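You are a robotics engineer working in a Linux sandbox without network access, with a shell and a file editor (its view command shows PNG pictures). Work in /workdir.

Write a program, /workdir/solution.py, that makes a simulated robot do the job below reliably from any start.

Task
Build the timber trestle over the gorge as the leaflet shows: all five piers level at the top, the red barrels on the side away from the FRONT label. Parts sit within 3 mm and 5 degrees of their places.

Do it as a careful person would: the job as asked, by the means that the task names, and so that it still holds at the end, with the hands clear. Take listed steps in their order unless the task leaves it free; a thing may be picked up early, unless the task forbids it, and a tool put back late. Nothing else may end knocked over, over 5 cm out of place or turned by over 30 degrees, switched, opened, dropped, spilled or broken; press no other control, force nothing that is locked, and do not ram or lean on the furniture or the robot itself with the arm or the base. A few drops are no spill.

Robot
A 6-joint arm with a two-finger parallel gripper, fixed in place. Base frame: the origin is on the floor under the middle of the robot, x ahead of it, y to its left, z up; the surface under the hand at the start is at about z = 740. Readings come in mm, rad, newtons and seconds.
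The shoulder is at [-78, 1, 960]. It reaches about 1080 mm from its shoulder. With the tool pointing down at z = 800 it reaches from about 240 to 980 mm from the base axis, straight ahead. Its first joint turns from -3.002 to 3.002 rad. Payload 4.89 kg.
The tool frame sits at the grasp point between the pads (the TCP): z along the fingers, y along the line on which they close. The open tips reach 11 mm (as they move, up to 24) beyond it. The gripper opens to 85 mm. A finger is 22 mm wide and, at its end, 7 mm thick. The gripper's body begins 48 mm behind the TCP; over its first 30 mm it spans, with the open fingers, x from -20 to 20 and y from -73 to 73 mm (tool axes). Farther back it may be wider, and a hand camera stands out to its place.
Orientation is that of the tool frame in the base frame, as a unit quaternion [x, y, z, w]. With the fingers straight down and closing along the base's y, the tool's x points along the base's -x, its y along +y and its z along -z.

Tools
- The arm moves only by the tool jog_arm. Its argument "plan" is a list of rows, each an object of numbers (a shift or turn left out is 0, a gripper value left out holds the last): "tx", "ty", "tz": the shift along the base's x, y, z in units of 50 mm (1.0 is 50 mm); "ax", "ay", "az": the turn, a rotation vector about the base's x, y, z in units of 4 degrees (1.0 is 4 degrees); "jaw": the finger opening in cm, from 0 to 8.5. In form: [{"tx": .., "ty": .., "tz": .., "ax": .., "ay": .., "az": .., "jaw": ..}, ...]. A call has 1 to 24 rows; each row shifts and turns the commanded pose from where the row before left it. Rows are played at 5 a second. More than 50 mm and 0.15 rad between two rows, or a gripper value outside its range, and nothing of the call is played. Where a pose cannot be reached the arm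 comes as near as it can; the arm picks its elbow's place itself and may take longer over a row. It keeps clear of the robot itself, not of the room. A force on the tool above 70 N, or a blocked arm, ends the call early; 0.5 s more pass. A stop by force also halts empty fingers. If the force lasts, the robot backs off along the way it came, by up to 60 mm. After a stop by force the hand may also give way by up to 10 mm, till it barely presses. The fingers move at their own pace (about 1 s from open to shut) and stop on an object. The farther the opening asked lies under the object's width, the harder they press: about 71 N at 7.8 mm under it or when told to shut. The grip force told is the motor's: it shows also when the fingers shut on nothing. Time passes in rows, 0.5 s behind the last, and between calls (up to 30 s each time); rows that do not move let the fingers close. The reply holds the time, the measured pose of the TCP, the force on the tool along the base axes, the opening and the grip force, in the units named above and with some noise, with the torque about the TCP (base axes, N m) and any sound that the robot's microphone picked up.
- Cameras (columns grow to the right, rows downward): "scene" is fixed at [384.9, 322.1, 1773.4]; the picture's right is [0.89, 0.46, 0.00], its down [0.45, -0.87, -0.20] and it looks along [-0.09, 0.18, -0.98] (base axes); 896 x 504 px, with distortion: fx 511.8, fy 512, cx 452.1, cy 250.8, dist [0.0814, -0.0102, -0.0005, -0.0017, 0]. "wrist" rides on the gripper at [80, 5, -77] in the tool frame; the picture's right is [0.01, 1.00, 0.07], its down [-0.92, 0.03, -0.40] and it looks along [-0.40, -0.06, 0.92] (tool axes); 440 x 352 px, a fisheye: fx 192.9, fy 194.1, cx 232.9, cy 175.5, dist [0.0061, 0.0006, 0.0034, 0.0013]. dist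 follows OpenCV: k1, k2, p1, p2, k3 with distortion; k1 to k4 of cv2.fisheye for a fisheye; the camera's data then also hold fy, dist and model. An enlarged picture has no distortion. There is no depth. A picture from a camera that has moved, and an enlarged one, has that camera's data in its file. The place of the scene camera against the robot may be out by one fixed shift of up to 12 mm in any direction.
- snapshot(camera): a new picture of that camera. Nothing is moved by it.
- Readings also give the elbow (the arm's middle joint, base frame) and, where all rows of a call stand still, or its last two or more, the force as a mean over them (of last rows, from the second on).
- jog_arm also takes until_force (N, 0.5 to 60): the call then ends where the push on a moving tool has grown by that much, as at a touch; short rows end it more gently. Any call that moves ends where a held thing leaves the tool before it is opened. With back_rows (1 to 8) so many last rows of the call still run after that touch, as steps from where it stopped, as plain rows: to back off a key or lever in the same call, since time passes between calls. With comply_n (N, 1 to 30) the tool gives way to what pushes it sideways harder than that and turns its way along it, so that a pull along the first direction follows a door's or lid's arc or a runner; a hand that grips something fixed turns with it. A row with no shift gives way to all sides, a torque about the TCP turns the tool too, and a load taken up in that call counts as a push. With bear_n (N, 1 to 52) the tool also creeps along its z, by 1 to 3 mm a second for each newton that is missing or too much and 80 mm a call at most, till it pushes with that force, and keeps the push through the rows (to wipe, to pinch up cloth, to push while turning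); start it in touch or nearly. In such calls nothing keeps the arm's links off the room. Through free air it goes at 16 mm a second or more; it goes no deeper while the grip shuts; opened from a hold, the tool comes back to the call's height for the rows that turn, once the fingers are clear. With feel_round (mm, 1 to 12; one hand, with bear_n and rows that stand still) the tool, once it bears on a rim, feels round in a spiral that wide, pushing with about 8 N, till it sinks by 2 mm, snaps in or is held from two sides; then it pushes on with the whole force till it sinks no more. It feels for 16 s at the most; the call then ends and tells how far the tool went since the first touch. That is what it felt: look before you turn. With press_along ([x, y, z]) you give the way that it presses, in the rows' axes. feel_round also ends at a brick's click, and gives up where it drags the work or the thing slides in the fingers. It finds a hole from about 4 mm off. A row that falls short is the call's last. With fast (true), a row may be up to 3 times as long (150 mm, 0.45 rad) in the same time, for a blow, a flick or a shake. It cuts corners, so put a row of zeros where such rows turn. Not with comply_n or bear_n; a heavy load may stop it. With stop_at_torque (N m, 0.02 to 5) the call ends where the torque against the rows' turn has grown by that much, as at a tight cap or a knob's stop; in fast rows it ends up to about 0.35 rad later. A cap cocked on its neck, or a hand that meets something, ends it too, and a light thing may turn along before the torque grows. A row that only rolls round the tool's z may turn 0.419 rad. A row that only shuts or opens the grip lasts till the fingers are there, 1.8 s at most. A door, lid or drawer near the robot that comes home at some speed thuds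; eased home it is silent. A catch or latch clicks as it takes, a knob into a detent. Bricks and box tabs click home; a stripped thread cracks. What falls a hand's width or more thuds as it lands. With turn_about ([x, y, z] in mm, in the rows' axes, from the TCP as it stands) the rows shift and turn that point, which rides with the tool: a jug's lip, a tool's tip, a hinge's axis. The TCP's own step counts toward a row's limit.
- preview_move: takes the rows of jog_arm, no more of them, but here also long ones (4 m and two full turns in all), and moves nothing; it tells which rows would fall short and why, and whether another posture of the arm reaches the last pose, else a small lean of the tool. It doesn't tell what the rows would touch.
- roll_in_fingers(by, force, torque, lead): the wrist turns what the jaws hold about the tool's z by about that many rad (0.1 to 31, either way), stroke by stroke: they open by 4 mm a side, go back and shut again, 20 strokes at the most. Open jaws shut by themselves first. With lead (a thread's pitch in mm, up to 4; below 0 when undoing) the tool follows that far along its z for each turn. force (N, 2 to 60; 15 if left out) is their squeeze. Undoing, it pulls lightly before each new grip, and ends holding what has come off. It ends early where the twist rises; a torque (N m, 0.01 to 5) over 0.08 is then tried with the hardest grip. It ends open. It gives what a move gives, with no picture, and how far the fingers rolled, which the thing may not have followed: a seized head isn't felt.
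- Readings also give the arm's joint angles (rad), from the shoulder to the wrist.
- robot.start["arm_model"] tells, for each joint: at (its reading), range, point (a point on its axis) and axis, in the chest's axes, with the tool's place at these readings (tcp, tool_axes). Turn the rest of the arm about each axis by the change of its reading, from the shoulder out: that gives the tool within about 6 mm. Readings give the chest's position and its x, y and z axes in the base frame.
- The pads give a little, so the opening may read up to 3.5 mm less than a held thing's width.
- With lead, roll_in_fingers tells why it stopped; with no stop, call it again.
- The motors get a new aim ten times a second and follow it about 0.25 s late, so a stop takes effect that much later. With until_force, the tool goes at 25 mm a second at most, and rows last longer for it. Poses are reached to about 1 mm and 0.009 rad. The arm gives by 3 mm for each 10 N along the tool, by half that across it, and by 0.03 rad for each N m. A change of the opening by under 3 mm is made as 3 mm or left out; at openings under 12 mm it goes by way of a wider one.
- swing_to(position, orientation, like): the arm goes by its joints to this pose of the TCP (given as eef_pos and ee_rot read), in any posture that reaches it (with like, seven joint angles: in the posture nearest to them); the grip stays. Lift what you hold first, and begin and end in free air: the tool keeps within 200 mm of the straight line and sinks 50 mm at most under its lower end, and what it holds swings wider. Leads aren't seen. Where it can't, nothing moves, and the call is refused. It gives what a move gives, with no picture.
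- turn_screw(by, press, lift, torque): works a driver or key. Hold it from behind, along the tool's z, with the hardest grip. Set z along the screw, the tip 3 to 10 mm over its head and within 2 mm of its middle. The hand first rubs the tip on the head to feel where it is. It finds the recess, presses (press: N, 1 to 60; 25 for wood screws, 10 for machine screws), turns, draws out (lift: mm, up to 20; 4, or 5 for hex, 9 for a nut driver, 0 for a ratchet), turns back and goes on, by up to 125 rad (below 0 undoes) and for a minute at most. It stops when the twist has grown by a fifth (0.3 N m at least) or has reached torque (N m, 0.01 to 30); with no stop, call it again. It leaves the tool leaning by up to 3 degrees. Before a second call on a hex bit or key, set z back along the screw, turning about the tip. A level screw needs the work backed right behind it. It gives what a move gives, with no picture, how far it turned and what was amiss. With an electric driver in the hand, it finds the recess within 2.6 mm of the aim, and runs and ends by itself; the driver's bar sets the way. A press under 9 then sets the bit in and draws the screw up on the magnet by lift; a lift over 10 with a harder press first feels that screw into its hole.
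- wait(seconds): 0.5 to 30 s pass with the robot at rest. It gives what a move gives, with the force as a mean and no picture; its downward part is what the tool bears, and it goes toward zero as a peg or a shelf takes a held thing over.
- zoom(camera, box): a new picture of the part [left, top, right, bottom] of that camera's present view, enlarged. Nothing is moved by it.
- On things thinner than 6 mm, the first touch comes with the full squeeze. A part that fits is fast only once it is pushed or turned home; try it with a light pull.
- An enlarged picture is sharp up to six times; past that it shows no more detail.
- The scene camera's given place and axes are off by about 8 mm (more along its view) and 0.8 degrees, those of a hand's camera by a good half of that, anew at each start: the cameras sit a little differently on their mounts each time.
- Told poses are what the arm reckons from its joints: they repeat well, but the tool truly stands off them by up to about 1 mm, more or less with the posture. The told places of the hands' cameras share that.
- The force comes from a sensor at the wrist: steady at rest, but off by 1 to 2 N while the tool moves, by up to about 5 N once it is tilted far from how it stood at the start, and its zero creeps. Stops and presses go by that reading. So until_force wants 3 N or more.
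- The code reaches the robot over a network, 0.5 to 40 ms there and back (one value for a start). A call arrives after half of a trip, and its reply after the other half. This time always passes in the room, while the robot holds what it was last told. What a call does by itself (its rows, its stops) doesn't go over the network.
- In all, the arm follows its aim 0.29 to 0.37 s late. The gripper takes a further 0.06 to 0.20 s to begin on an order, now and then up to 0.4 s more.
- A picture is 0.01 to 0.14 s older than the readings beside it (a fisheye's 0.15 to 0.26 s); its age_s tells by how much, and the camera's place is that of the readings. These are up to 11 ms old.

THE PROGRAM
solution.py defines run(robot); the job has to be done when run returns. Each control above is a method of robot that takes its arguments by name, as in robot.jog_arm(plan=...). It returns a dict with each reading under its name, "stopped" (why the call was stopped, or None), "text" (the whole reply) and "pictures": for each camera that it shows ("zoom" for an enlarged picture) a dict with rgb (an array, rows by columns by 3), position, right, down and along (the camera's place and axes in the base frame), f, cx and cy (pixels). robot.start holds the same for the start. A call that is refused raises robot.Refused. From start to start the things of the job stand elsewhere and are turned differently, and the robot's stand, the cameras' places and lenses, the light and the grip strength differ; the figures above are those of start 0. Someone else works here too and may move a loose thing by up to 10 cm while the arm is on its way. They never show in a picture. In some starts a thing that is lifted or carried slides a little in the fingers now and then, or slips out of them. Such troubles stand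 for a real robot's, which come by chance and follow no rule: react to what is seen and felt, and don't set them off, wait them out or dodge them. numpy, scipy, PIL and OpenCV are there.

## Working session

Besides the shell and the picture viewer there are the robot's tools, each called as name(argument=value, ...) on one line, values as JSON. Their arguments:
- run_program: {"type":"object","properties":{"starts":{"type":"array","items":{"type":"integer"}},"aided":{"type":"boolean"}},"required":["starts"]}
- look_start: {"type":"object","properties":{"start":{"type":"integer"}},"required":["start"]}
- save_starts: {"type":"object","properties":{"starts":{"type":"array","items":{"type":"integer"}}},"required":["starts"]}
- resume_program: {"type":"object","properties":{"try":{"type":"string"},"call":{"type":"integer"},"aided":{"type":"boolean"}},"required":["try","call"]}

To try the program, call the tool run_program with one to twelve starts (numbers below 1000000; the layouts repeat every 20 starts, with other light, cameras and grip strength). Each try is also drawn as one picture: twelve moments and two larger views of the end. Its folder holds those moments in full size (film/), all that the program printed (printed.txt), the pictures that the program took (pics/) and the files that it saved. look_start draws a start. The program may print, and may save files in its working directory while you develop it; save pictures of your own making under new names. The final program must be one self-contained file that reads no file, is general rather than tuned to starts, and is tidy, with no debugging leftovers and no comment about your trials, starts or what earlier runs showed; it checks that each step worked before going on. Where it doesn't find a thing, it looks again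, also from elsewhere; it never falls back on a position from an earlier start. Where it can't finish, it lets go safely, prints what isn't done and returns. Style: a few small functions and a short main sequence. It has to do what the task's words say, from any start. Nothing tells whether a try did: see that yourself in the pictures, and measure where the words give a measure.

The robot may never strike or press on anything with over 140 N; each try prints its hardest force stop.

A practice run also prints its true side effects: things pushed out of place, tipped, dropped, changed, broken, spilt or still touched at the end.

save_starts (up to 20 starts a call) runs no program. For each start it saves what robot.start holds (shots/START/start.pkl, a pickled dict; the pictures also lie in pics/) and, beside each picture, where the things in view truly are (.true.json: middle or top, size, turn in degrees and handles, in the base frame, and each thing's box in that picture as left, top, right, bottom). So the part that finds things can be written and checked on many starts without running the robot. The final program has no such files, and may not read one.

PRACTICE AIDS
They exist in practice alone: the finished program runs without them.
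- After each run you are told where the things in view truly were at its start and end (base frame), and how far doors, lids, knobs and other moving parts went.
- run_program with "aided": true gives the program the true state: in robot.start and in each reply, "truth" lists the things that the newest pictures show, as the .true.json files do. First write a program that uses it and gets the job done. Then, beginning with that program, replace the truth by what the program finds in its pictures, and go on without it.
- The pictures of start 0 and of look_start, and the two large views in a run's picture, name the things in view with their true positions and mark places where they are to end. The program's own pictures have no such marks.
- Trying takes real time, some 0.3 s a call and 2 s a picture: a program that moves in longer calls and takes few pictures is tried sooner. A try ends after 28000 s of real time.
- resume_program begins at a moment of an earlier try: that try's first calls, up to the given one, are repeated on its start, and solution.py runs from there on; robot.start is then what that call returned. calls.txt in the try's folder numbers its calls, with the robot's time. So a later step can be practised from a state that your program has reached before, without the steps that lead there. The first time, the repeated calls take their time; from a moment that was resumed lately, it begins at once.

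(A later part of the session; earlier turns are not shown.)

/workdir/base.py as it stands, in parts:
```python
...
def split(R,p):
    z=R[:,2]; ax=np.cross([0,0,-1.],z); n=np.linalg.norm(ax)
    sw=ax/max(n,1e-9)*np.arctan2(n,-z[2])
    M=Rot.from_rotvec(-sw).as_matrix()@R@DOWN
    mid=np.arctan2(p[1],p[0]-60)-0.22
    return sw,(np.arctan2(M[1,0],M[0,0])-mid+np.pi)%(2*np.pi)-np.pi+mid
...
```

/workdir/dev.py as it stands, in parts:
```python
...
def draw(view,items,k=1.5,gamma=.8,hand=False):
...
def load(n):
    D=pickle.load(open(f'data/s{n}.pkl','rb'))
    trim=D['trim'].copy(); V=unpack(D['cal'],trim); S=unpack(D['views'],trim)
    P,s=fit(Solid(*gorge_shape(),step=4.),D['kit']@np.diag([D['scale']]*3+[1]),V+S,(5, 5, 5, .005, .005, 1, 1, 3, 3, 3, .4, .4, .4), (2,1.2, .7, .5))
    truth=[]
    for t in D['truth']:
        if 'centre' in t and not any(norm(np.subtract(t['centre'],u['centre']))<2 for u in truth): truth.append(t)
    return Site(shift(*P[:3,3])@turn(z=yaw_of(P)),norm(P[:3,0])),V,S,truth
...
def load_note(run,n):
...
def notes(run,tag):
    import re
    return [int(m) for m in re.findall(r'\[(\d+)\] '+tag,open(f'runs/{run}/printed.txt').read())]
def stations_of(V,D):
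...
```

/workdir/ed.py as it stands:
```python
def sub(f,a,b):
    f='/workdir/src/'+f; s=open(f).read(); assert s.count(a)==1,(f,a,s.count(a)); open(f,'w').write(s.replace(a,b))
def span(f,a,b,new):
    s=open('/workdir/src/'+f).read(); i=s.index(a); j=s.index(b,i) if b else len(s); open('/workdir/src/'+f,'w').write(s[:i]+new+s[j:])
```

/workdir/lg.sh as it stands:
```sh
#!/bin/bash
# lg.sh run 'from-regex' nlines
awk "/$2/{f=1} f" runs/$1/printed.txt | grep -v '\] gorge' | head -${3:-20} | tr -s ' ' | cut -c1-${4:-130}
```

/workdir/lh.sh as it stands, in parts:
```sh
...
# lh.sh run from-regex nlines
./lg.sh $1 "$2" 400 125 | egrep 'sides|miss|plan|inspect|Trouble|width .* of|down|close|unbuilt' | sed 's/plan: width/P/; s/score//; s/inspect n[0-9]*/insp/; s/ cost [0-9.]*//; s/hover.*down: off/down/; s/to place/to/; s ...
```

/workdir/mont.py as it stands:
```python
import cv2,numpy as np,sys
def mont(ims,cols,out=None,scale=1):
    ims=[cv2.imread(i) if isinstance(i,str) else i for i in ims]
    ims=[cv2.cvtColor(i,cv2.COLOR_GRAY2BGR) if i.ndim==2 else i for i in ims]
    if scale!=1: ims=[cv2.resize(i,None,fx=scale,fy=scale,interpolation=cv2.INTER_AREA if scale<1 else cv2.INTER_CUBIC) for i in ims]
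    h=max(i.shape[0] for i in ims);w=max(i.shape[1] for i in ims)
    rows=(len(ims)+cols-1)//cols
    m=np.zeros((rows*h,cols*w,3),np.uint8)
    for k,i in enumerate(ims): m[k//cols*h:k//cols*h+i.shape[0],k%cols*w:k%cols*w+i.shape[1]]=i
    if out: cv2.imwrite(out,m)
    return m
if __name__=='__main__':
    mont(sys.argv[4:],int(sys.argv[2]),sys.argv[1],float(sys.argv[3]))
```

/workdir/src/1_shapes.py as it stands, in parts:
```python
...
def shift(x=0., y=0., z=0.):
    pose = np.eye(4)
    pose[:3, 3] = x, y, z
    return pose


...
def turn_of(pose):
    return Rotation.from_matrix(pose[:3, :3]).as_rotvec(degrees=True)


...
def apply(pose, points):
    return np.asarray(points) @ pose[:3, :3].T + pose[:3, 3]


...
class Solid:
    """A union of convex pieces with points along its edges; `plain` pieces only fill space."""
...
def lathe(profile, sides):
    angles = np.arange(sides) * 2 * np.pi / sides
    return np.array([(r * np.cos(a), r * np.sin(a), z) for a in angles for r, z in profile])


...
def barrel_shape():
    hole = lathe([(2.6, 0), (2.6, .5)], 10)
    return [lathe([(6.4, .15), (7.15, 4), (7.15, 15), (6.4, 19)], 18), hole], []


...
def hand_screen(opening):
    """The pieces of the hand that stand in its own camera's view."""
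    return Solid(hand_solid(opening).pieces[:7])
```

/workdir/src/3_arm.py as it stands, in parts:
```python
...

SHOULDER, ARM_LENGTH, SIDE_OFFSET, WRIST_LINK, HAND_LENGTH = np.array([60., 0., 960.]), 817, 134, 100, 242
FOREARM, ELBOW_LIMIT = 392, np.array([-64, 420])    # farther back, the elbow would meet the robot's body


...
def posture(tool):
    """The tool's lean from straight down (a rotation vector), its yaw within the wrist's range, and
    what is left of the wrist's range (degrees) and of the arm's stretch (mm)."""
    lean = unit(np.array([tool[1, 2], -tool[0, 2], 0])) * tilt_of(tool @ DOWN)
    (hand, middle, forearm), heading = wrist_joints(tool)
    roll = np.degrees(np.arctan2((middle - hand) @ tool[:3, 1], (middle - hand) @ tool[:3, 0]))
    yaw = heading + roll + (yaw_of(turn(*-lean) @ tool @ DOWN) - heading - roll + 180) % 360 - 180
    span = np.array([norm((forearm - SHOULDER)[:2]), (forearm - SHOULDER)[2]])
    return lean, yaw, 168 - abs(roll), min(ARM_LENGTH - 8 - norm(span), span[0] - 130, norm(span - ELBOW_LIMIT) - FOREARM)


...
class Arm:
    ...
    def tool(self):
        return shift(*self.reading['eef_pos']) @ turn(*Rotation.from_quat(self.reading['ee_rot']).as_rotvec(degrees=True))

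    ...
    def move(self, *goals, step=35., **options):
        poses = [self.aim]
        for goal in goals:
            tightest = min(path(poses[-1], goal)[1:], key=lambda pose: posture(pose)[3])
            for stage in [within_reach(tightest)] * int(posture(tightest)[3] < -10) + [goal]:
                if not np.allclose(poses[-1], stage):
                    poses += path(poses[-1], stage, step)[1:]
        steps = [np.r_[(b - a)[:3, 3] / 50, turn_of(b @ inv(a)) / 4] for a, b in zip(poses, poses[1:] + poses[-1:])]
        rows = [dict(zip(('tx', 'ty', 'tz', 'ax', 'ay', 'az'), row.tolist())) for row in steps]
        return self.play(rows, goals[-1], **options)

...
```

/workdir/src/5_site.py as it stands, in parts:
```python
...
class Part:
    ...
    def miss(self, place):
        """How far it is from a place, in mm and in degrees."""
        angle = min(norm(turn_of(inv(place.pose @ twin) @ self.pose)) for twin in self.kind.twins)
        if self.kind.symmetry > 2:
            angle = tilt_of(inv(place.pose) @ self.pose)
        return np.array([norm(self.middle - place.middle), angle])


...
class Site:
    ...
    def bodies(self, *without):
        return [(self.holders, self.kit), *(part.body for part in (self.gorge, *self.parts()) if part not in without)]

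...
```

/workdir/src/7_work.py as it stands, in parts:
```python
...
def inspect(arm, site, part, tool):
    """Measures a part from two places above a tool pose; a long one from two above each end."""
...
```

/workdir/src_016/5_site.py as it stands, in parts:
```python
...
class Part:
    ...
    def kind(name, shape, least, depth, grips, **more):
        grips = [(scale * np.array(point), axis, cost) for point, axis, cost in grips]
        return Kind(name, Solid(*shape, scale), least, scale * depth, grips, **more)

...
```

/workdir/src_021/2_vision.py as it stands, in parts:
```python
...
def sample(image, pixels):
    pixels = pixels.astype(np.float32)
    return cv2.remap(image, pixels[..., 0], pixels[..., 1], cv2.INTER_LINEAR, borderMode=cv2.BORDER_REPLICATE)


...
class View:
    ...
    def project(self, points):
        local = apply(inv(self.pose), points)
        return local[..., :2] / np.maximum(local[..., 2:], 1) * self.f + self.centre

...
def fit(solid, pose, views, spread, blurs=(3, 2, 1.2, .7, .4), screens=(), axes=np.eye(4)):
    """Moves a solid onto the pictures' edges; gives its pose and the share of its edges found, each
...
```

run_program(starts=[49])

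```text
start 49: the program ran to its end; ended at 159 s after 67 calls; force stops 0; side effects: none; picture: runs/035_start49/film.png
truly, at the start (base frame, mm): shortest timber pier middle [471.0, 613.0, 769.0], turned -175.0 degrees; medium timber pier middle [-95.0, 570.0, 782.0], turned 5.0 degrees; tallest timber pier middle [-39.0, 568.0, 791.0], turned -175.0 degrees; tall timber pier middle [414.0, 614.0, 788.0], turned 5.0 degrees; short timber pier middle [-150.0, 558.0, 774.0], turned -175.0 degrees; stone abutment middle [-137.0, 339.0, 767.0], turned -178.0 degrees; long stringer middle [195.0, 484.0, 754.0], turned 3.0 degrees; track deck middle [-81.0, 465.0, 754.0], turned -169.0 degrees; red water barrel middle [-128.0, 405.0, 757.0], turned 129.0 degrees; stone abutment middle [506.0, 397.0, 767.0], turned 135.0 degrees; long stringer middle [162.0, 392.0, 754.0], turned 4.0 degrees; track deck middle [479.0, 520.0, 754.0], turned -179.0 degrees; red water barrel middle [502.0, 467.0, 757.0], turned 1.0 degrees; trestle kit board middle [193.0, 533.0, 747.0], turned 5.0 degrees; plaster gorge middle [188.0, 588.0, 782.0], turned 5.0 degrees
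truly, at the end (base frame, mm): shortest timber pier middle [471.0, 613.0, 769.0], turned -175.0 degrees; medium timber pier middle [-95.0, 570.0, 782.0], turned 5.0 degrees; tallest timber pier middle [-39.0, 568.0, 791.0], turned -175.0 degrees; tall timber pier middle [414.0, 614.0, 788.0], turned 5.0 degrees; short timber pier middle [-150.0, 558.0, 774.0], turned -175.0 degrees; stone abutment middle [-137.0, 339.0, 767.0], turned -178.0 degrees; long stringer middle [195.0, 484.0, 754.0], turned 3.0 degrees; track deck middle [-81.0, 465.0, 754.0], turned -169.0 degrees; red water barrel middle [-128.0, 405.0, 757.0], turned 129.0 degrees; stone abutment middle [506.0, 397.0, 767.0], turned 135.0 degrees; long stringer middle [162.0, 392.0, 754.0], turned 4.0 degrees; track deck middle [479.0, 520.0, 754.0], turned -179.0 degrees; red water barrel middle [502.0, 467.0, 757.0], turned 1.0 degrees
66, -0.007] [  13. -108. 1368.] 17: the arm would meet the robot's body; -41
70 1080  [1.223, -0.278, 0.0, 1.969, 1.695, 1.573, -0.002] [  14. -107. 1369.] 13: the arm would meet the robot's body; -50
80 950  [1.4, -0.216, 0.0, 2.272, 2.051, 1.576, 0.007] [  38.  -89. 1375.] 15: the arm would meet the robot's body; -22
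80 1080  [1.393, -0.22, 0.0, 1.927, 1.705, 1.566, -0.009] [  37.  -90. 1375.] 11: the arm would meet the robot's body; -28
90 950  [1.571, -0.169, 0.0, 2.236, 2.068, 1.571, 0.0] [  53.  -71. 1379.] 13: the arm would meet the robot's body; -6
90 1080  [1.571, -0.166, 0.0, 1.883, 1.717, 1.571, 0.002] [  53.  -70. 1379.] 10: the arm would meet the robot's body; -6
100 950  [1.749, -0.103, 0.0, 2.182, 2.08, 1.576, 0.01] [  61.  -44. 1383.] 11: the arm would meet the robot's body; 16
100 1080  [1.744, -0.106, 0.0, 1.833, 1.73, 1.567, -0.003] [  61.  -46. 1383.] : the arm would meet the robot's body; s 18
110 950  [1.92, -0.031, 0.0, 2.117, 2.082, 1.571, -0.003] [  58.  -15. 1385.] : the arm would meet the robot's body; s 43
110 1080  [1.92, -0.033, 0.0, 1.765, 1.733, 1.573, 0.005] [  58.  -16. 1385.] : the arm would meet the robot's body; s 49
120 950  [2.094, 0.038, 0.0, 2.046, 2.08, 1.569, 0.0] [  46.   11. 1385.] : the arm would meet the robot's body; s 69
120 1080  [2.096, 0.037, 0.0, 1.695, 1.735, 1.573, 0.0] [  46.   10. 1385.] : the arm would meet the robot's body; s 78
start 135 950 [2.14, 0.082, 0.0, 1.707, 1.784, 1.569, -0.002]
135 950  [2.142, 0.063, 0.0, 1.737, 1.794, 1.569, 0.0] [  40.   19. 1384.] : the arm would meet the robot's body; s 88
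start 135 1080 [2.155, 0.065, 0.0, 1.744, 1.805, 1.569, 0.005]
135 1080  [2.157, 0.063, 0.0, 1.747, 1.805, 1.569, 0.007] [  39.   19. 1384.] : the arm would meet the robot's body; s 88
{'at': [0.51627, -0.15987, 0.0, 1.99927, 1.8387, 1.56992, 0.51609], 'range': [[-2.96706, 2.96706], [-1.65806, 1.95477], [0.0, 0.0], [0.03491, 2.86234], [-1.15192, 4.76475], [-2.96706, 2.96706], [-3.05433, 3.05433]], 'point': [[60.0, 0.0, 0.0], [-8.1, 120.0, 0.0], [-8.1, 120.0, 0.0], [-2.3, -27.3, 419.6], [326.4, 159.2, 315.6], [263.7, 269.7, 315.6], [350.5, 319.1, 215.5]], 'axis': [[0.0, 0.0, 1.0], [-0.4936, 0.8697, 0.0], [0.0, 0.0, 0.0], [-0.4936, 0.8697, 0.0], [0.4936, -0.8697, 0.0], [-0.8697, -0.4936, 0.0008], [-0.0011, 0.0004, -1.0]], 'slides': [False, False, False, False, False, False, False], 'tcp': [350.4, 319.2, 73.4], 'tool_axes': [[-1.0, -0.0002, 0.0011], [-0.0002, 1.0, 0.0004], [-0.0011, 0.0004, -1.0]]}
```

```bash
cd /workdir && head -10 runs/035_start49/printed.txt; python3 - <<'EOF'
import numpy as np
for q1,q2 in [(1.223,-.278),(1.4,-.216),(1.571,-.167),(1.747,-.105),(1.92,-.032),(2.095,.037),(2.15,.063)]:
    r=425*np.sin(q2)
    print(round(np.degrees(q1)),round(r),[ (round(60+r*np.cos(q1)-o*np.sin(q1)),round(r*np.sin(q1)+o*np.cos(q1))) for o in (138,)])
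EOF
```

```text
-10 950  [-0.185, -0.586, 0.0, 2.475, 1.888, 1.569, -0.009] [-170.   50. 1314.] [] -116
-10 1080  [-0.176, -0.634, 0.0, 2.154, 1.52, 1.569, 0.0] [-186.   51. 1303.] [] -180
10 950  [0.182, -0.574, 0.0, 2.47, 1.897, 1.574, 0.007] [-169.  -35. 1317.] [] -114
10 1080  [0.182, -0.632, 0.0, 2.154, 1.524, 1.574, 0.005] [-188.  -38. 1303.] [] -180
30 950  [0.52, -0.534, 0.0, 2.454, 1.918, 1.562, -0.003] [-131. -102. 1326.] 24: the arm would meet the robot's body; -106
30 1080  [0.525, -0.524, 0.0, 2.11, 1.59, 1.571, 0.002] [-127. -101. 1328.] 21: the arm would meet the robot's body; -141
50 950  [0.88, -0.288, 0.0, 2.325, 2.037, 1.574, 0.007] [ -23.  -89. 1367.] 17: the arm would meet the robot's body; -43
50 1080  [0.874, -0.288, 0.0, 1.976, 1.689, 1.574, 0.003] [ -23.  -88. 1368.] 14: the arm would meet the robot's body; -54
70 950  [1.218, -0.279, 0.0, 2.318, 2.035, 1.566, -0.007] [  13. -108. 1368.] 17: the arm would meet the robot's body; -41
70 1080  [1.223, -0.278, 0.0, 1.969, 1.695, 1.573, -0.002] [  14. -107. 1369.] 13: the arm would meet the robot's body; -50
70 -117 [(-109, -63)]
80 -91 [(-91, -66)]
90 -71 [(-78, -71)]
100 -45 [(-68, -68)]
110 -14 [(-65, -60)]
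120 16 [(-67, -55)]
123 27 [(-70, -53)]
```

```bash
cd /workdir && python3 - <<'EOF'
from ed import *
sub('3_arm.py','''FOREARM, ELBOW_LIMIT = 392, np.array([-64, 420])    # farther back, the elbow would meet the robot's body
''','''UPPER_ARM, FOREARM = 425, 392
''')
sub('3_arm.py','SHOULDER, ARM_LENGTH, SIDE_OFFSET, WRIST_LINK, HAND_LENGTH = np.array([60., 0., 960.]), 817, 134, 100, 242\nUPPER_ARM, FOREARM = 425, 392',
 'SHOULDER = np.array([60., 0., 960.])\nUPPER_ARM, FOREARM, SIDE_OFFSET, WRIST_LINK, HAND_LENGTH = 425, 392, 134, 100, 242')
sub('3_arm.py','''    return lean, yaw, 168 - abs(roll), min(ARM_LENGTH - 8 - norm(span), span[0] - 130, norm(span - ELBOW_LIMIT) - FOREARM)
''','''    least_pitch = np.radians(max(.375 * heading - 41.5, -14.5))    # farther back, the elbow meets the robot's body
    elbow = UPPER_ARM * np.array([np.sin(least_pitch), np.cos(least_pitch)])
    stretch = min(UPPER_ARM + FOREARM - 8 - norm(span), span[0] - 130, norm(span - elbow) - FOREARM)
    return lean, yaw, 168 - abs(roll), stretch
''')
sub('3_arm.py','posture(tightest)[3] < -10','posture(tightest)[3] < -4')
EOF
for r in 022_start40 022_start42 022_start43 031_start46 031_start48 031_start50 031_start51 031_start53; do echo == $r; awk '/Next: the barrel/{f=1} f' runs/$r/printed.txt | egrep 'held|down|Trouble|width .* of|miss ' | sed 's/hover.*down: off/  down/; s/ 0\./ ./g; s/-0\./-./g; s/held n[0-9] [0-9]*s score//; s/: the force.*//' | tr -s ' ' | cut -c1-80 | head -30; done
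```

```text
== 022_start40
 width 13.5 of 13.6, force 21
 [67] .64 slid [ .2 -.6 -.5] [-. .2 . ]
 down [ .7 -. .2] [ .3 -. -.1] [0.0, -.7, 6.1] 
 miss [0.6 .2]
 width 13.5 of 13.6, force 20
 [72] .61 slid [-.1 -.7 -.3] [-.1 .8 . ]
 down [-.2 -.1 .2] [-.2 -.1 .3] [0.1, -1.3, 7.2] 
 miss [0.8 .2]
 BUILT 13 ['deck: stopped in row 10: the held thing left the to @380', 'deck: st
== 022_start42
 width 13.5 of 13.7, force 22
 [58] .55 slid [ .6 -. -.3] [ . -.1 . ]
 down [-. -.1 .8] [ .2 -. .1] [-.2, -.6, 1.1] 8
 miss [0.8 .3]
 width 13.3 of 13.7, force 23
 [62] .58 slid [0.8 .2 . ] [0. .6 . ]
 down [ .2 -. .5] [-.1 -. .3] [-.9, -1.0, 6.2] 
 miss [0.7 .2]
== 022_start43
 width 14.0 of 14.1, force 28
 [58] .58 slid [ 1.2 -.7 -.9] [-. -.2 . ]
 down [ . -.3 1.1] [ .3 . -.1] [-.3, -1.6, 6.3] 
 miss [1. .4]
 width 14.0 of 14.1, force 28
 [62] .60 slid [ .7 -.5 -1. ] [0.1 .3 . ]
 down [-.4 .4 .8] [ . -.4 -.3] [-.8, -2.4, 8.4] 
 miss [0.8 .2]
== 031_start46
 width 14.0 of 13.9, force 50
 [113] .50 slid [-. .2 -.4] [ .1 .1 -. ]
 down [-.3 .8 8.2] [-. .1 -.3] [-.4, -.8, 1.1] 6
 [115] .50 slid [ .6 . -.3] [ .1 -.2 -. ]
 down [-.1 .5 8.4] [-.2 .4 .1] [-.1, -.5, .8] 6
 [117] .52 slid [ .2 -.4 -.6] [ .1 . -. ]
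 down [ .1 -.1 8.9] [-.2 .2 -.4] [0.0, -.4, 1.4] 6
 [119] .49 slid [0.2 .1 .1] [ .1 . -. ]
 down [-.3 .4 8.8] [ .1 .1 -.3] [-.4, -1.0, 1.6] 6
 [121] .52 slid [-.4 .2 -.3] [ . -. -.]
 down [0.3 .2 .9] [-.4 -.1 -.1] [-.5, -.5, .1] 8
Trouble: it does not go into its seat
 width 14.0 of 13.9, force 57
 [125] .49 slid [ .6 .2 -.8] [ .1 -. -. ]
 down [0. .1 1.2] [ .3 -.3 -.1] [0.0, -2.9, 7.3] 
 miss [0.9 .1]
 width 14.0 of 13.9, force 56
 [130] .50 slid [ 1.8 . -1.7] [ .1 -.1 -. ]
 down [-.3 .7 9.2] [ . -.4 -.4] [-.3, .3, 1.4] 6
 [132] .52 slid [-.8 -. .5] [ .1 -. -. ]
 down [0.6 .9 8.5] [ .2 .1 -. ] [-.2, -.4, 1.6] 6
 [134] .51 slid [-.1 -. .5] [ . -. -.]
 down [0.9 .6 8.3] [-. . .2] [-.1, -.5, 1.2] 6
 [136] .51 slid [ .4 . -.5] [ .1 .5 -. ]
 down [-.5 .6 1.8] [ . .3 -.4] [-.4, -.6, 9.2] 
 miss [1.1 .1]
 BUILT 13 ['abutment: it is not where it was @91', 'stringer: stopped in row 5: 
== 031_start48
 width 13.5 of 13.7, force 34
 [70] .52 slid [ .3 -.3 -.5] [-. . -.]
 down [0.4 .5 .5] [ .5 -. .3] [-.4, -.6, 6.6] 
 miss [0.9 .6]
 width 13.5 of 13.7, force 34
 [75] .31 slid [ 2.4 -.4 -6.9] [-.1 -.5 . ]
 down [0.4 .7 2.9] [-. -.4 -. ] [0.0, .0, 1.5] 8
 [77] .32 slid [ .5 .4 -5.2] [ . 17.9 -. ]
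 down [ .3 .5 10.1] [-.2 .5 -.2] [0.7, -1.0, 1.2] 5
 [79] .36 slid [-1.3 .3 -1.4] [-. -6. .]
 down [ .1 -.4 11.2] [-.3 .2 -.1] [0.2, -.5, 1.8] 4
 [81] .32 slid [ .1 -. .3] [-. .2 . ]
 down [ . .4 10.8] [0.1 .1 . ] [0.5, -.2, 1.8] 5
 [83] .30 slid [-.1 .1 -.1] [-. .1 . ]
 down [-.2 -.2 11.5] [-.1 -.1 .4] [0.1, -.3, .6] 4
Trouble: it does not go into its seat
 width 13.2 of 13.7, force 33
 [88] .65 slid [ .9 -.5 -1.3] [-. .3 -. ]
 down [-.1 -.4 2.6] [ .2 . -.1] [-.5, 2.5, -.3] 8
 miss [236.9 .3]
 width 13.5 of 13.7, force 33
 [92] .54 slid [-2.6 -.3 1.7] [-.1 -2.9 -. ]
 down [0.4 1.5 4. ] [ .5 -.3 .2] [0.0, .6, 1.1] 8
 [94] .56 slid [ .3 -.2 -.2] [-.1 . . ]
 down [0.5 .4 5.2] [-.2 .1 -.2] [0.1, 1.0, 1.6] 8
 [96] .57 slid [0.1 .2 .2] [-. . .]
 down [ .4 .4 -1.7] [ .4 -.1 .1] [-.4, .8, 2.8] 
 miss [0.6 .3]
 BUILT 13 ['deck: stopped in row 21: the held thing left the to @365', 'deck: it
== 031_start50
 width 14.1 of 14.0, force 46
 [72] .57 slid [ 1.1 .1 -1.1] [0. .1 . ]
 down [0.2 .8 8.6] [0.1 .1 .3] [-.5, .1, 1.9] 6
 [74] .54 slid [-.2 -. .4] [0. .7 . ]
 down [-.4 1.1 8.1] [-.3 -. .3] [-.4, -.2, 1.9] 6
 [76] .55 slid [ .5 . -.2] [ . -.2 . ]
 down [0.4 1.1 8.5] [-.1 -.1 .3] [0.1, -.4, 1.6] 6
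 [78] .56 slid [-.4 -.1 . ] [0. . .]
 down [-.1 . 1.4] [ .4 .1 -.3] [-.3, -1.1, 8.0] 
 miss [1.7 .1]
 width 14.1 of 14.0, force 42
 [83] .53 slid [ .3 .4 -.3] [-. -. -.]
 down [-.1 .5 .3] [-.2 .2 .3] [-.6, -1.3, 6.3] 
 miss [0.8 .1]
 BUILT 13 ['stringer: stopped in row 6: the held thing left the too @284', 'stri
== 031_start51
 width 14.1 of 13.9, force 48
 [67] .51 slid [-.2 -.3 . ] [-.1 -.1 . ]
 down [-.6 .2 1.1] [ .1 -.2 .1] [-.2, -1.3, 8.2] 
 miss [0.3 .4]
 width 14.1 of 13.9, force 38
 [72] .53 slid [-.2 -.3 .3] [-.1 .7 . ]
 down [-.3 -.1 .5] [ .1 -.3 -.2] [-.9, -1.7, 6.9] 
 miss [0.5 .1]
== 031_start53
 width 13.5 of 13.4, force 37
 [60] .52 slid [ .1 . -.8] [0.1 .1 . ]
 down [-.4 .8 7.3] [ .2 .3 -.4] [0.2, .0, 1.9] 6
 [62] .53 slid [ .4 . -.3] [ .1 -. . ]
 down [-.2 .3 1. ] [ .1 -.1 .2] [-.3, -.9, 8.0] 
 miss [0.4 .3]
 width 13.5 of 13.4, force 39
 [66] .50 slid [ .1 . -.3] [0.1 .8 . ]
 down [-.3 .2 .5] [ .2 -. -.1] [-.3, -1.0, 8.2] 
 miss [0.3 .2]
```

```bash
cd /workdir && export OMP_NUM_THREADS=1 OPENBLAS_NUM_THREADS=1; cat > t32.py <<'EOF'
from dev import *
ims=[]
for run,n in (('031_start46',113),('031_start46',130),('031_start50',72),('031_start48',92)):
    V,site,part,D=load_note(run,n); p=part.middle; v=V[0]; px=480; R=15
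    for pose in (D['before'],D['seen']):
        k=px/2/(R*v.f/norm(p-v.eye)); im=cv2.getRectSubPix(draw(v,[(part.kind.solid,pose)],k,.6),(px,px),tuple(map(float,(v.project(p)+.5)*k))); ims.append(im)
mont(ims,4,'v/a.png')
EOF
python3 t32.py; grep -h -A8 '"red water barrel' shots/0/pics/000_scene.true.json | head -30 | tr -d ' \n' | cut -c1-600
```

```text
{"time_s":0.0,"things":[{"name":"shortesttimberpier","centre":[480.0,726.0,770.0],"size":[9.0,79.0,42.0],"yaw":-169.0,"tilt":0,"foot_top_z":[749.0,791.0],"box":[569,182,585,221]},{"name":"mediumtimberpier","centre":[-89.0,619.0,784.0],"size":[19.0,99.0,70.0],"yaw":11.0,"tilt":0,"foot_top_z":[749.0,819.0],"box":[295,89,319,147]},{"name":"tallesttimberpier","centre":[-32.0,624.0,793.0],"size":[9.0,92.0,88.0],"yaw":-169.0,"tilt":0,"foot_top_z":[749.0,836.0],"box":[320,103,345,156]},{"name":"talltimberpier","centre":[423.0,721.0,789.0],"size":[19.0,100.0,82.0],"yaw":11.0,"tilt":0,"foot_top_z":[749
```

View /workdir/v/a.png

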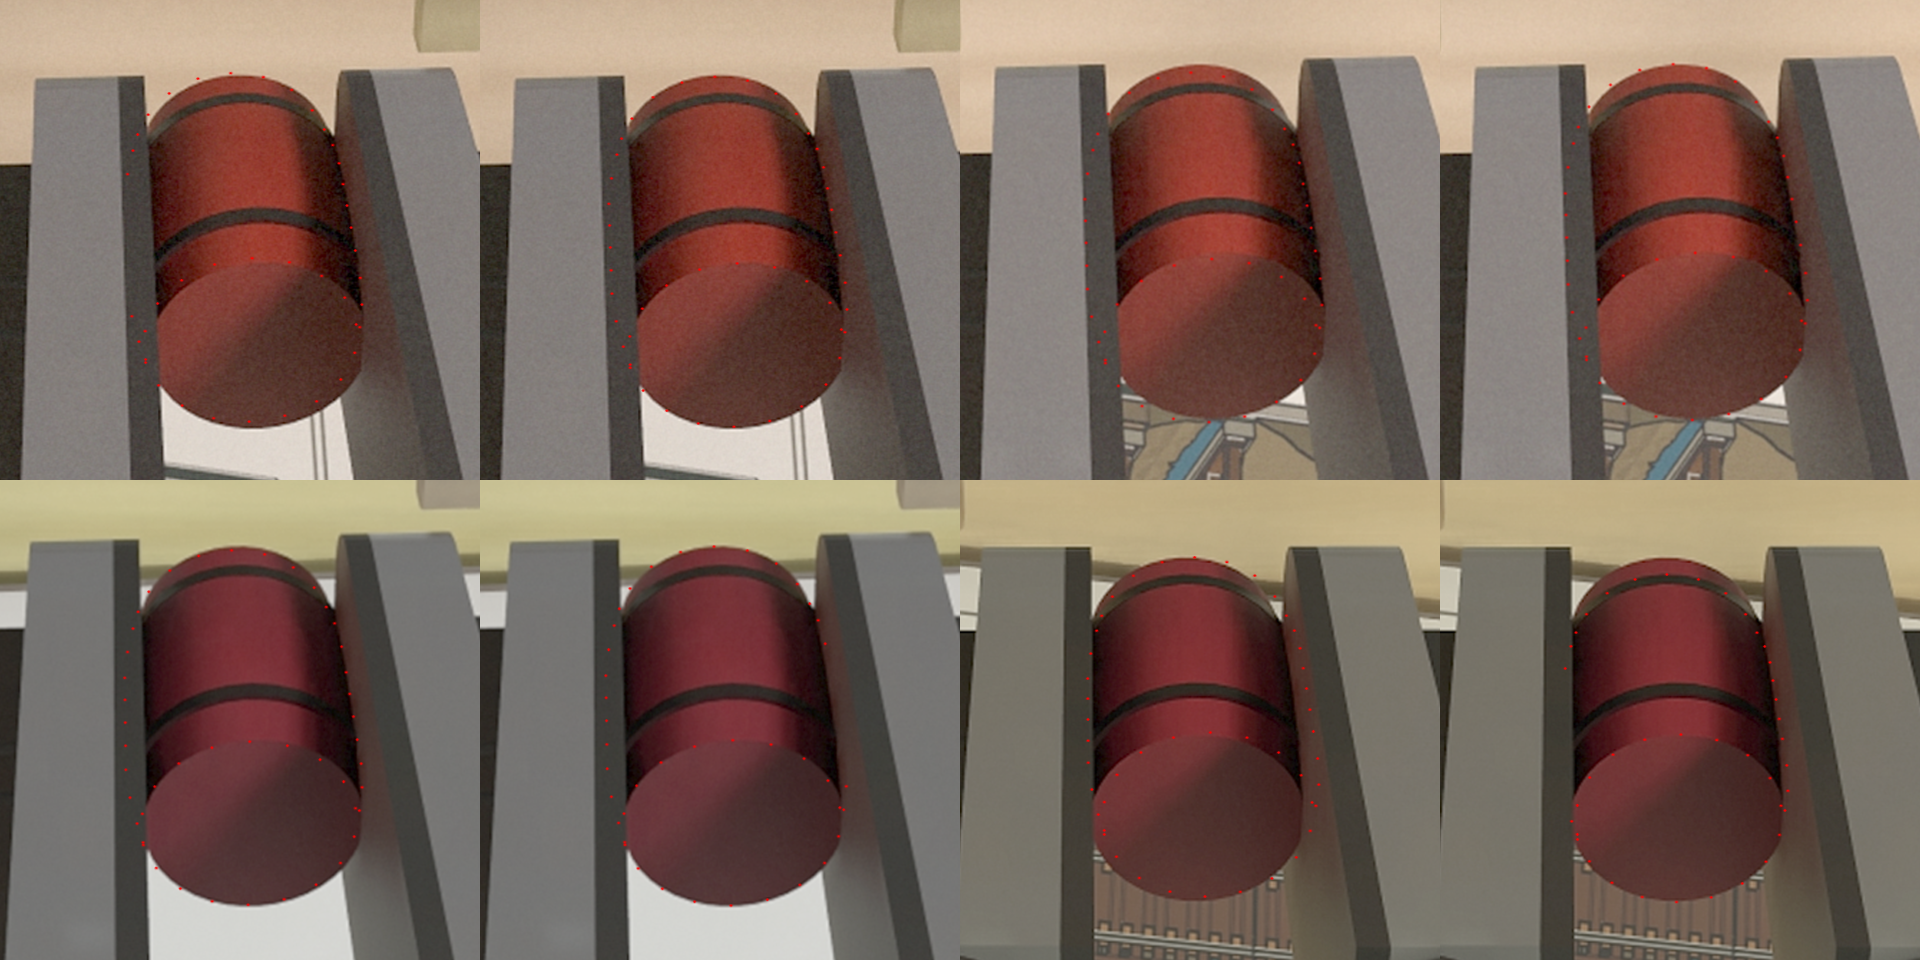

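```bash
cd /workdir && export OMP_NUM_THREADS=1 OPENBLAS_NUM_THREADS=1; python3 - <<'EOF'
import json,glob
for n in (0,1,2,3,6,10):
    t=json.load(open(f'shots/{n}/pics/000_scene.true.json'))['things']
    print([(x['name'][:8],x['size']) for x in t if 'barrel' in x['name'] or 'stringer' in x['name']])
EOF
cat > t33.py <<'EOF'
from dev import *
import re
RUNS='022_start40 022_start42 022_start43 031_start46 031_start48 031_start50 031_start51 031_start53'.split()
out=[]
for run in RUNS:
    txt=open(f'runs/{run}/printed.txt').read(); txt=txt[txt.index('Next: the barrel'):]
    for i,h in re.findall(r'\[(\d+)\] inspect.*\n *width.*\n *\[(\d+)\] held',txt):
        out.append((run,int(i),int(h)))
print(out); pickle.dump(out,open('data/barrels.pkl','wb'))
for run,i,h in out:
    V,site,part,D=load_note(run,h); v=V[0]; s=site.scale
    pose,sc=fit(part.kind.solid,D['before'],V,(.3,.3,1,.1,.1,.1),(1,.6,.3,.2),axes=D['views'][0]['tool'])
    e=apply(inv(pose),v.eye); a0=np.arctan2(e[1],e[0]); zs=np.arange(-2,22,.05); res=[]
    for R in (7.,):
        a=a0+np.radians(np.arange(-20,21,4))
        P=np.array([[(R*np.cos(t),R*np.sin(t),z) for t in a] for z in zs])*s
        pr=sample(v.rgb,v.project(apply(pose,P)))[...,0].mean(1); d=np.gradient(cv2.GaussianBlur(pr[:,None],(1,0),0,sigmaY=1.5)[:,0])
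        f=lambda lo,hi,sg:zs[(zs>lo)&(zs<hi)][(sg*d[(zs>lo)&(zs<hi)]).argmax()]
        print(run,h,'%.2f'%sc,np.round([f(1.2,5,-1),f(1.2,6,1),f(12,17.5,-1),f(13,18,1)],2))
EOF
python3 t33.py
```

```text
[('long str', [329.0, 9.0, 11.0]), ('red wate', [14.0, 14.0, 18.0]), ('long str', [329.0, 9.0, 11.0]), ('red wate', [14.0, 14.0, 18.0])]
[('long str', [342.0, 10.0, 12.0]), ('red wate', [14.0, 14.0, 19.0]), ('long str', [342.0, 10.0, 12.0]), ('red wate', [14.0, 14.0, 19.0])]
[('long str', [332.0, 10.0, 11.0]), ('red wate', [14.0, 14.0, 18.0]), ('long str', [332.0, 10.0, 11.0]), ('red wate', [14.0, 14.0, 18.0])]
[('long str', [341.0, 10.0, 12.0]), ('red wate', [14.0, 14.0, 19.0]), ('long str', [341.0, 10.0, 12.0]), ('red wate', [14.0, 14.0, 19.0])]
[('long str', [339.0, 10.0, 12.0]), ('red wate', [14.0, 14.0, 19.0]), ('long str', [339.0, 10.0, 12.0]), ('red wate', [14.0, 14.0, 19.0])]
[('long str', [339.0, 10.0, 12.0]), ('red wate', [14.0, 14.0, 19.0]), ('long str', [339.0, 10.0, 12.0]), ('red wate', [14.0, 14.0, 19.0])]
[('022_start40', 66, 67), ('022_start40', 71, 72), ('022_start42', 57, 58), ('022_start42', 61, 62), ('022_start43', 57, 58), ('022_start43', 61, 62), ('031_start46', 112, 113), ('031_start46', 124, 125), ('031_start46', 129, 130), ('031_start48', 69, 70), ('031_start48', 74, 75), ('031_start48', 87, 88), ('031_start48', 91, 92), ('031_start50', 71, 72), ('031_start50', 82, 83), ('031_start51', 66, 67), ('031_start51', 71, 72), ('031_start53', 59, 60), ('031_start53', 65, 66)]
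022_start40 67 0.56 [ 2.9   4.05 14.8  16.3 ]
022_start40 72 0.60 [ 1.2  4.3 14.9 16.4]
022_start42 58 0.48 [ 1.2   4.15 14.75 16.35]
022_start42 62 0.54 [ 1.2   4.05 14.7  16.3 ]
022_start43 58 0.51 [ 2.9   4.05 14.8  16.3 ]
022_start43 62 0.55 [ 3.05  4.15 14.85 16.3 ]
031_start46 113 0.48 [ 3.    4.15 14.8  16.35]
031_start46 125 0.46 [ 2.95  4.15 14.75 16.3 ]
031_start46 130 0.39 [ 2.85  4.   14.65 16.2 ]
031_start48 70 0.49 [ 1.2   4.2  14.75 16.35]
031_start48 75 0.11 [ 2.7   5.2  13.5  15.35]
031_start48 88 0.64 [ 2.85  4.5  14.6  16.85]
031_start48 92 0.49 [ 1.2  4.2 14.8 16.4]
031_start50 72 0.51 [ 2.9  4.1 14.8 16.3]
031_start50 83 0.51 [ 2.95  4.1  14.8  16.3 ]
031_start51 67 0.50 [ 3.05  4.2  14.8  16.3 ]
031_start51 72 0.52 [ 1.2   4.15 14.8  16.3 ]
031_start53 60 0.53 [ 3.    4.15 14.9  16.35]
031_start53 66 0.50 [ 3.1   4.25 14.9  16.35]
```

```bash
cd /workdir && export OMP_NUM_THREADS=1 OPENBLAS_NUM_THREADS=1; cat > t34.py <<'EOF'
from dev import *
B=[b for b in pickle.load(open('data/barrels.pkl','rb')) if b[2] not in (75,88)]
data=[]
for run,i,h in B:
    Vi,site,p,Di=load_note(run,i); bod=site.bodies(p); Vh,site,p,Dh=load_note(run,h); data.append((site,Vi,Di,bod,Vh,Dh))
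def shape(re,rh,hoops=True,top=19):
    return [lathe([(re, .15), (rh-.1, 4.4), (rh-.1, 14.7), (re, top)], 18), lathe([(2.6, 0), (2.6, .5)], 10)]+[lathe([(rh,z),(rh,z+1.2)],18) for z in (3.1,14.9)]*hoops, []
for name,sh,narrow in (('old',barrel_shape(),0),('old',barrel_shape(),1),('old',barrel_shape(),2),('6.4',shape(6.4,7.2),1),('6.5',shape(6.5,7.2),0),('6.5',shape(6.5,7.2),1),('6.5',shape(6.5,7.2),2),('6.6',shape(6.6,7.2),1)):
    R=[]
    for site,Vi,Di,bod,Vh,Dh in data:
        S=Solid(*sh,site.scale); tool=Dh['views'][0]['tool']
        for v in Vh: v.screens=[(hand_screen(Dh['views'][0]['opening']-narrow),tool)]
        pi,si=fit(S,Di['seen'],Vi,(2,2,1,.1,.1,2),(.6,.4,.3,.3),bod)
        start=Dh['before']@inv(Di['seen'])@pi
        ph,sh_=max((fit(S,tool@shift(0,0,z)@inv(tool)@start,Vh,(1.5,.6,1.5,.5,1,.4),(1.2,.8,.5,.3,.3),axes=tool) for z in (-1,0,1)),key=lambda r:r[1])
        R.append([si,sh_,*(apply(inv(tool)@ph,S.middle)-apply(inv(tool)@start,S.middle)),turn_of(inv(tool)@ph@inv(start)@tool)[1],pi[2,3]-site.kit[2,3]])
    print(name,narrow,'mean',np.mean(R,0).round(2),'sd',np.std(R,0).round(2)); print('   x',np.array(R)[:,2].round(1).tolist())
EOF
python3 t34.py
```

```text
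old 0 mean [ 0.81  0.52  0.37 -0.13 -0.5  -0.01  0.19] sd [0.03 0.04 0.4  0.33 0.31 0.04 0.49]
   x [0.0, -0.3, 0.7, 0.9, 0.7, 0.3, 0.5, 0.8, 1.2, 0.3, 0.1, 0.6, 0.4, -0.2, 0.4, -0.0, -0.0]
old 1 mean [ 0.81  0.57  0.49 -0.09 -0.64 -0.04  0.19] sd [0.03 0.04 0.29 0.42 0.17 0.04 0.49]
   x [0.5, 0.1, 0.7, 1.0, 1.0, 0.7, 0.2, 0.6, 0.8, 0.4, 0.1, 0.6, 0.7, 0.3, 0.5, 0.2, 0.1]
old 2 mean [ 0.81  0.59  0.58 -0.1  -0.74 -0.02  0.19] sd [0.03 0.03 0.26 0.37 0.18 0.04 0.49]
   x [0.5, 0.1, 0.7, 0.9, 1.0, 0.6, 0.5, 0.7, 1.1, 0.6, 0.3, 0.8, 0.7, 0.3, 0.6, 0.3, 0.3]
6.4 1 mean [ 0.81  0.56  0.3  -0.09 -0.46  0.1   0.15] sd [0.03 0.04 0.38 0.39 0.32 0.06 0.51]
   x [0.4, -0.3, 0.6, 0.6, 0.9, 0.6, -0.1, 0.5, 0.8, 0.2, -0.2, 0.6, 0.6, -0.2, 0.1, -0.0, -0.0]
6.5 0 mean [ 0.82  0.52 -0.12 -0.1   0.05  0.17  0.13] sd [0.03 0.04 0.53 0.34 0.55 0.06 0.51]
   x [-0.9, -1.0, 0.3, 0.1, 0.2, -0.1, 0.3, 0.5, 0.9, -0.7, -0.6, 0.3, -0.0, -0.7, 0.2, -0.4, -0.5]
6.5 1 mean [ 0.82  0.57 -0.13 -0.08  0.06  0.18  0.13] sd [0.03 0.04 0.42 0.4  0.39 0.05 0.51]
   x [0.2, -0.8, 0.1, 0.4, 0.5, 0.1, -0.5, -0.3, 0.4, -0.4, -0.7, 0.4, 0.1, -0.6, -0.4, -0.2, -0.5]
6.5 2 mean [ 0.82  0.58  0.06 -0.07 -0.18  0.14  0.13] sd [0.03 0.03 0.37 0.37 0.41 0.07 0.51]
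   x [0.2, -0.5, 0.2, 0.4, 0.4, 0.1, 0.3, 0.4, 0.6, -0.3, -0.6, 0.4, 0.4, -0.3, -0.4, -0.3, -0.0]
6.6 1 mean [ 0.81  0.56 -0.42 -0.07  0.41  0.2   0.12] sd [0.04 0.04 0.39 0.4  0.37 0.08 0.5 ]
   x [-0.3, -1.0, -0.3, -0.0, -0.0, -0.3, -0.7, -0.6, 0.6, -0.3, -0.9, -0.1, -0.3, -0.8, -0.6, -0.7, -0.7]
```

```bash
cd /workdir && export OMP_NUM_THREADS=1 OPENBLAS_NUM_THREADS=1; sed -i "s/^for name,sh,narrow in .*/for name,sh,narrow in (('6.45',shape(6.45,7.25,0),2),('6.5',shape(6.5,7.25,0),2),('6.55',shape(6.55,7.25,0),2),('6.45 19.15',shape(6.45,7.25,0,19.15),2),('6.4 19.25',shape(6.4,7.25,0,19.25),2)):/" t34.py; python3 t34.py
cat > t35.py <<'EOF'
from dev import *
import re,collections
RUNS='022_start40 022_start42 022_start43 031_start46 031_start48 031_start50 031_start51 031_start53'.split()
R=collections.defaultdict(list)
for run in RUNS:
    txt=open(f'runs/{run}/printed.txt').read()
    for h in re.findall(r'width.*\n *\[(\d+)\] held',txt):
        V,site,p,D=load_note(run,int(h)); tool=D['views'][0]['tool']; S=p.kind.solid
        if Part(p.kind,D['seen']).miss(p)[0]>3: continue
        for narrow in (0,2):
            for v in V: v.screens=[(hand_screen(D['views'][0]['opening']-narrow),tool)]
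            ph,sc=max((fit(S,s,V,(1.5,.4,1.5,.5,1,.4),(.8,.5,.3,.3),axes=tool) for s in (D['before'],D['seen'])),key=lambda r:r[1])
            R[p.kind.name.split()[-1],narrow].append([sc,*(apply(inv(tool)@ph@inv(p.pose)@tool,(0,0,15))-(0,0,15)),*turn_of(inv(tool)@ph@inv(p.pose)@tool)])
for k,r in R.items(): print(k,len(r),'mean',np.mean(r,0).round(2),'sd',np.std(r,0).round(2),'min %.2f'%np.min(r,0)[0])
EOF
python3 t35.py
```

```text
6.45 2 mean [ 0.82  0.6   0.42 -0.1  -0.59  0.    0.17] sd [0.03 0.03 0.33 0.37 0.27 0.04 0.49]
   x [0.4, -0.3, 0.6, 0.8, 0.9, 0.5, 0.4, 0.6, 0.9, 0.5, 0.2, 0.6, 0.6, -0.1, 0.4, 0.1, 0.2]
6.5 2 mean [ 0.82  0.6   0.07 -0.09 -0.17  0.05  0.16] sd [0.04 0.03 0.4  0.37 0.43 0.05 0.49]
   x [0.2, -0.4, 0.2, 0.4, 0.5, 0.1, 0.2, 0.4, 0.8, 0.0, -0.6, 0.5, 0.1, -0.2, -0.4, 0.0, -0.6]
6.55 2 mean [ 0.83  0.6  -0.17 -0.08  0.11  0.08  0.15] sd [0.04 0.03 0.42 0.37 0.39 0.05 0.49]
   x [0.1, -0.8, 0.1, 0.3, 0.3, -0.0, -0.2, 0.0, 0.7, -0.4, -0.7, 0.1, -0.3, -0.7, -0.1, -0.4, -0.7]
6.45 19.15 2 mean [ 0.82  0.6   0.26 -0.09 -0.4  -0.05  0.06] sd [0.04 0.03 0.32 0.37 0.31 0.04 0.49]
   x [0.3, -0.4, 0.6, 0.8, 0.5, 0.4, 0.3, 0.5, 0.8, 0.1, 0.1, 0.5, 0.1, -0.2, 0.0, 0.0, 0.1]
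6.4 19.25 2 mean [ 0.81  0.59  0.36 -0.09 -0.52 -0.12 -0.  ] sd [0.03 0.03 0.32 0.37 0.29 0.04 0.49]
   x [0.4, -0.4, 0.6, 0.8, 0.5, 0.5, 0.3, 0.5, 0.9, 0.5, 0.2, 0.6, 0.5, -0.1, 0.1, 0.1, 0.1]
('pier', 0) 38 mean [ 0.57 -0.09 -0.09 -0.07 -0.12 -0.06 -0.08] sd [0.06 0.31 0.4  0.58 0.4  0.14 0.11] min 0.46
('pier', 2) 38 mean [ 0.61 -0.08 -0.12 -0.08 -0.12 -0.06 -0.04] sd [0.06 0.29 0.39 0.55 0.37 0.14 0.11] min 0.47
('abutment', 0) 13 mean [ 0.7  -0.03 -0.12  0.13 -0.05  0.2  -0.01] sd [0.05 0.18 0.36 0.85 0.22 0.24 0.11] min 0.59
('abutment', 2) 13 mean [ 0.71 -0.   -0.12  0.09 -0.05  0.19 -0.03] sd [0.05 0.19 0.35 0.82 0.23 0.22 0.11] min 0.61
('stringer', 0) 17 mean [ 0.73  0.36 -0.22 -0.6  -0.18  0.08  0.01] sd [0.05 0.58 0.34 0.89 0.26 0.56 0.09] min 0.63
('stringer', 2) 17 mean [ 0.75  0.32 -0.21 -0.91 -0.18  0.23  0.  ] sd [0.04 0.56 0.34 0.65 0.26 0.52 0.09] min 0.67
('deck', 0) 18 mean [ 0.77  0.17 -0.13 -0.18  0.1   0.47  0.05] sd [0.05 0.26 0.42 0.54 0.45 1.14 0.12] min 0.60
('deck', 2) 18 mean [ 0.78  0.18 -0.14 -0.18  0.1   0.48  0.05] sd [0.05 0.26 0.42 0.54 0.45 1.14 0.13] min 0.60
('barrel', 0) 18 mean [ 0.55  0.25 -0.21 -0.39  0.02 -0.04 -0.  ] sd [0.04 0.8  0.39 0.74 0.1  0.75 0.01] min 0.50
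('barrel', 2) 18 mean [ 0.58  0.39 -0.14 -0.55  0.   -0.05 -0.  ] sd [0.03 0.75 0.36 0.7  0.07 0.74 0.01] min 0.54
```

```bash
cd /workdir && export OMP_NUM_THREADS=1 OPENBLAS_NUM_THREADS=1; grep -n "least_pitch" src/3_arm.py | head -2; sed -i "s/^for name,sh,narrow in .*/for name,sh,narrow in (('6.5 19.15',shape(6.5,7.25,0,19.15),2),('6.48 19.15',shape(6.48,7.25,0,19.15),2)):/" t34.py; python3 t34.py; ./lg.sh 031_start46 '\[4[34]\]' 32 150 | sed 's/hover/h/; s/: the force.*//'
```

```text
31:    least_pitch = np.radians(max(.375 * heading - 41.5, -14.5))    # farther back, the elbow meets the robot's body
32:    elbow = UPPER_ARM * np.array([np.sin(least_pitch), np.cos(least_pitch)])
6.5 19.15 2 mean [ 0.82  0.6  -0.08 -0.08 -0.   -0.    0.05] sd [0.04 0.03 0.39 0.37 0.35 0.05 0.5 ]
   x [0.1, -0.8, 0.1, 0.3, 0.4, -0.0, -0.2, 0.0, 0.7, -0.0, -0.3, 0.1, 0.0, -0.6, -0.1, -0.4, -0.7]
6.48 19.15 2 mean [ 0.82  0.6   0.   -0.08 -0.1  -0.01  0.05] sd [0.04 0.03 0.39 0.37 0.3  0.05 0.5 ]
   x [0.2, -0.8, 0.2, 0.4, 0.4, 0.0, -0.1, 0.1, 0.8, -0.0, -0.3, 0.5, 0.1, -0.2, -0.1, -0.7, -0.3]
 [43] close [ 9. -177. 116.]
missing [] [('stringer', [1.0, -201.0, 7.0], 100, 0.7)]
Next: the stringer
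 call 406 t 630
 t0 0.69 +6.9/9 t101 0.50 -7.2/9 t180 0.65 +6.0/10 t81 0.46 -4.5/9 [44] sides -> 0
 plan: width 9.8 cost 0.0 at [-82. 0. 3.] lean 0 -> 0, to place [0. 0.]
 mimics 0.82 0.72 0.71 0.82 0.82 0.81 0.70 0.82 0.82
 [45] inspect n8 score 0.81 moved [0.5 0.2]
 width 9.7 of 9.8, force 62
 [46] held n4 3s score 0.70 slid [ 0.1 0.3 -1.2] [-0.4 0.4 0.1]
 h: off [0.3 0.6] down: off [-0.1 0.1 2.5] [0. 0.4 0.1] [-0.2, -0.6, 0.8] 13
 [48] held n4 3s score 0.72 slid [ 1.1 0.1 -0.6] [-0.3 -0.1 -0.1]
 h: off [0.5 1.3] down: off [-0.6 0.1 2.9] [-0.1 0.4 -0.2] [-0.3, -0.5, 0.2] 13
 [50] held n4 3s score 0.70 slid [0.3 0. 0.4] [-0.3 -0.1 0. ]
 h: off [1.7 1.9] down: off [-1. -0.2 2.8] [-0. 0. 0.1] [-0.8, -0.9, 0.5] 13
 [52] held n4 3s score 0.71 slid [-1.8 0.1 -0.5] [-0.2 0.1 -0.1]
 h: off [1.4 0.6] down: off [0.9 0.7 3.2] [ 0.3 0.5 -0. ] [0.1, -0.1, 0.5] 13
 !! at [-83. 16. 122.] 9.7 62.0 None
 [54] held n4 3s score 0.69 slid [-0. -0.1 -0.6] [-0.1 -0.3 0.1]
 h: off [0.9 1.1] down: off [-0.3 0. 1.6] [ 0.6 1. -0.2] [-0.3, -0.4, 0.1] 13
Trouble: it does not go into its seat
 [55] survey 
 gorge in survey 0.64 [0.5 0. ]
missing [] []
Next: the stringer
 call 536 t 783
 t0 0.59 +11.7/14 t83 0.48 -2.7/14 t180 0.62 +4.3/14 t89 0.45 -6.4/14 [56] sides -> 0
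 plan: width 9.8 cost 0.0 at [-82. 0. 3.] lean 0 -> 0, to place [0. 0.]
 mimics 0.76 0.75 0.65 0.76 0.75 0.65 0.63 0.76 0.76
 [57] inspect n8 score 0.74 moved [0.5 0.1]
 width 9.7 of 9.8, force 65
 !! at [-298. -250. 58.] 1.6 0.0 None
```

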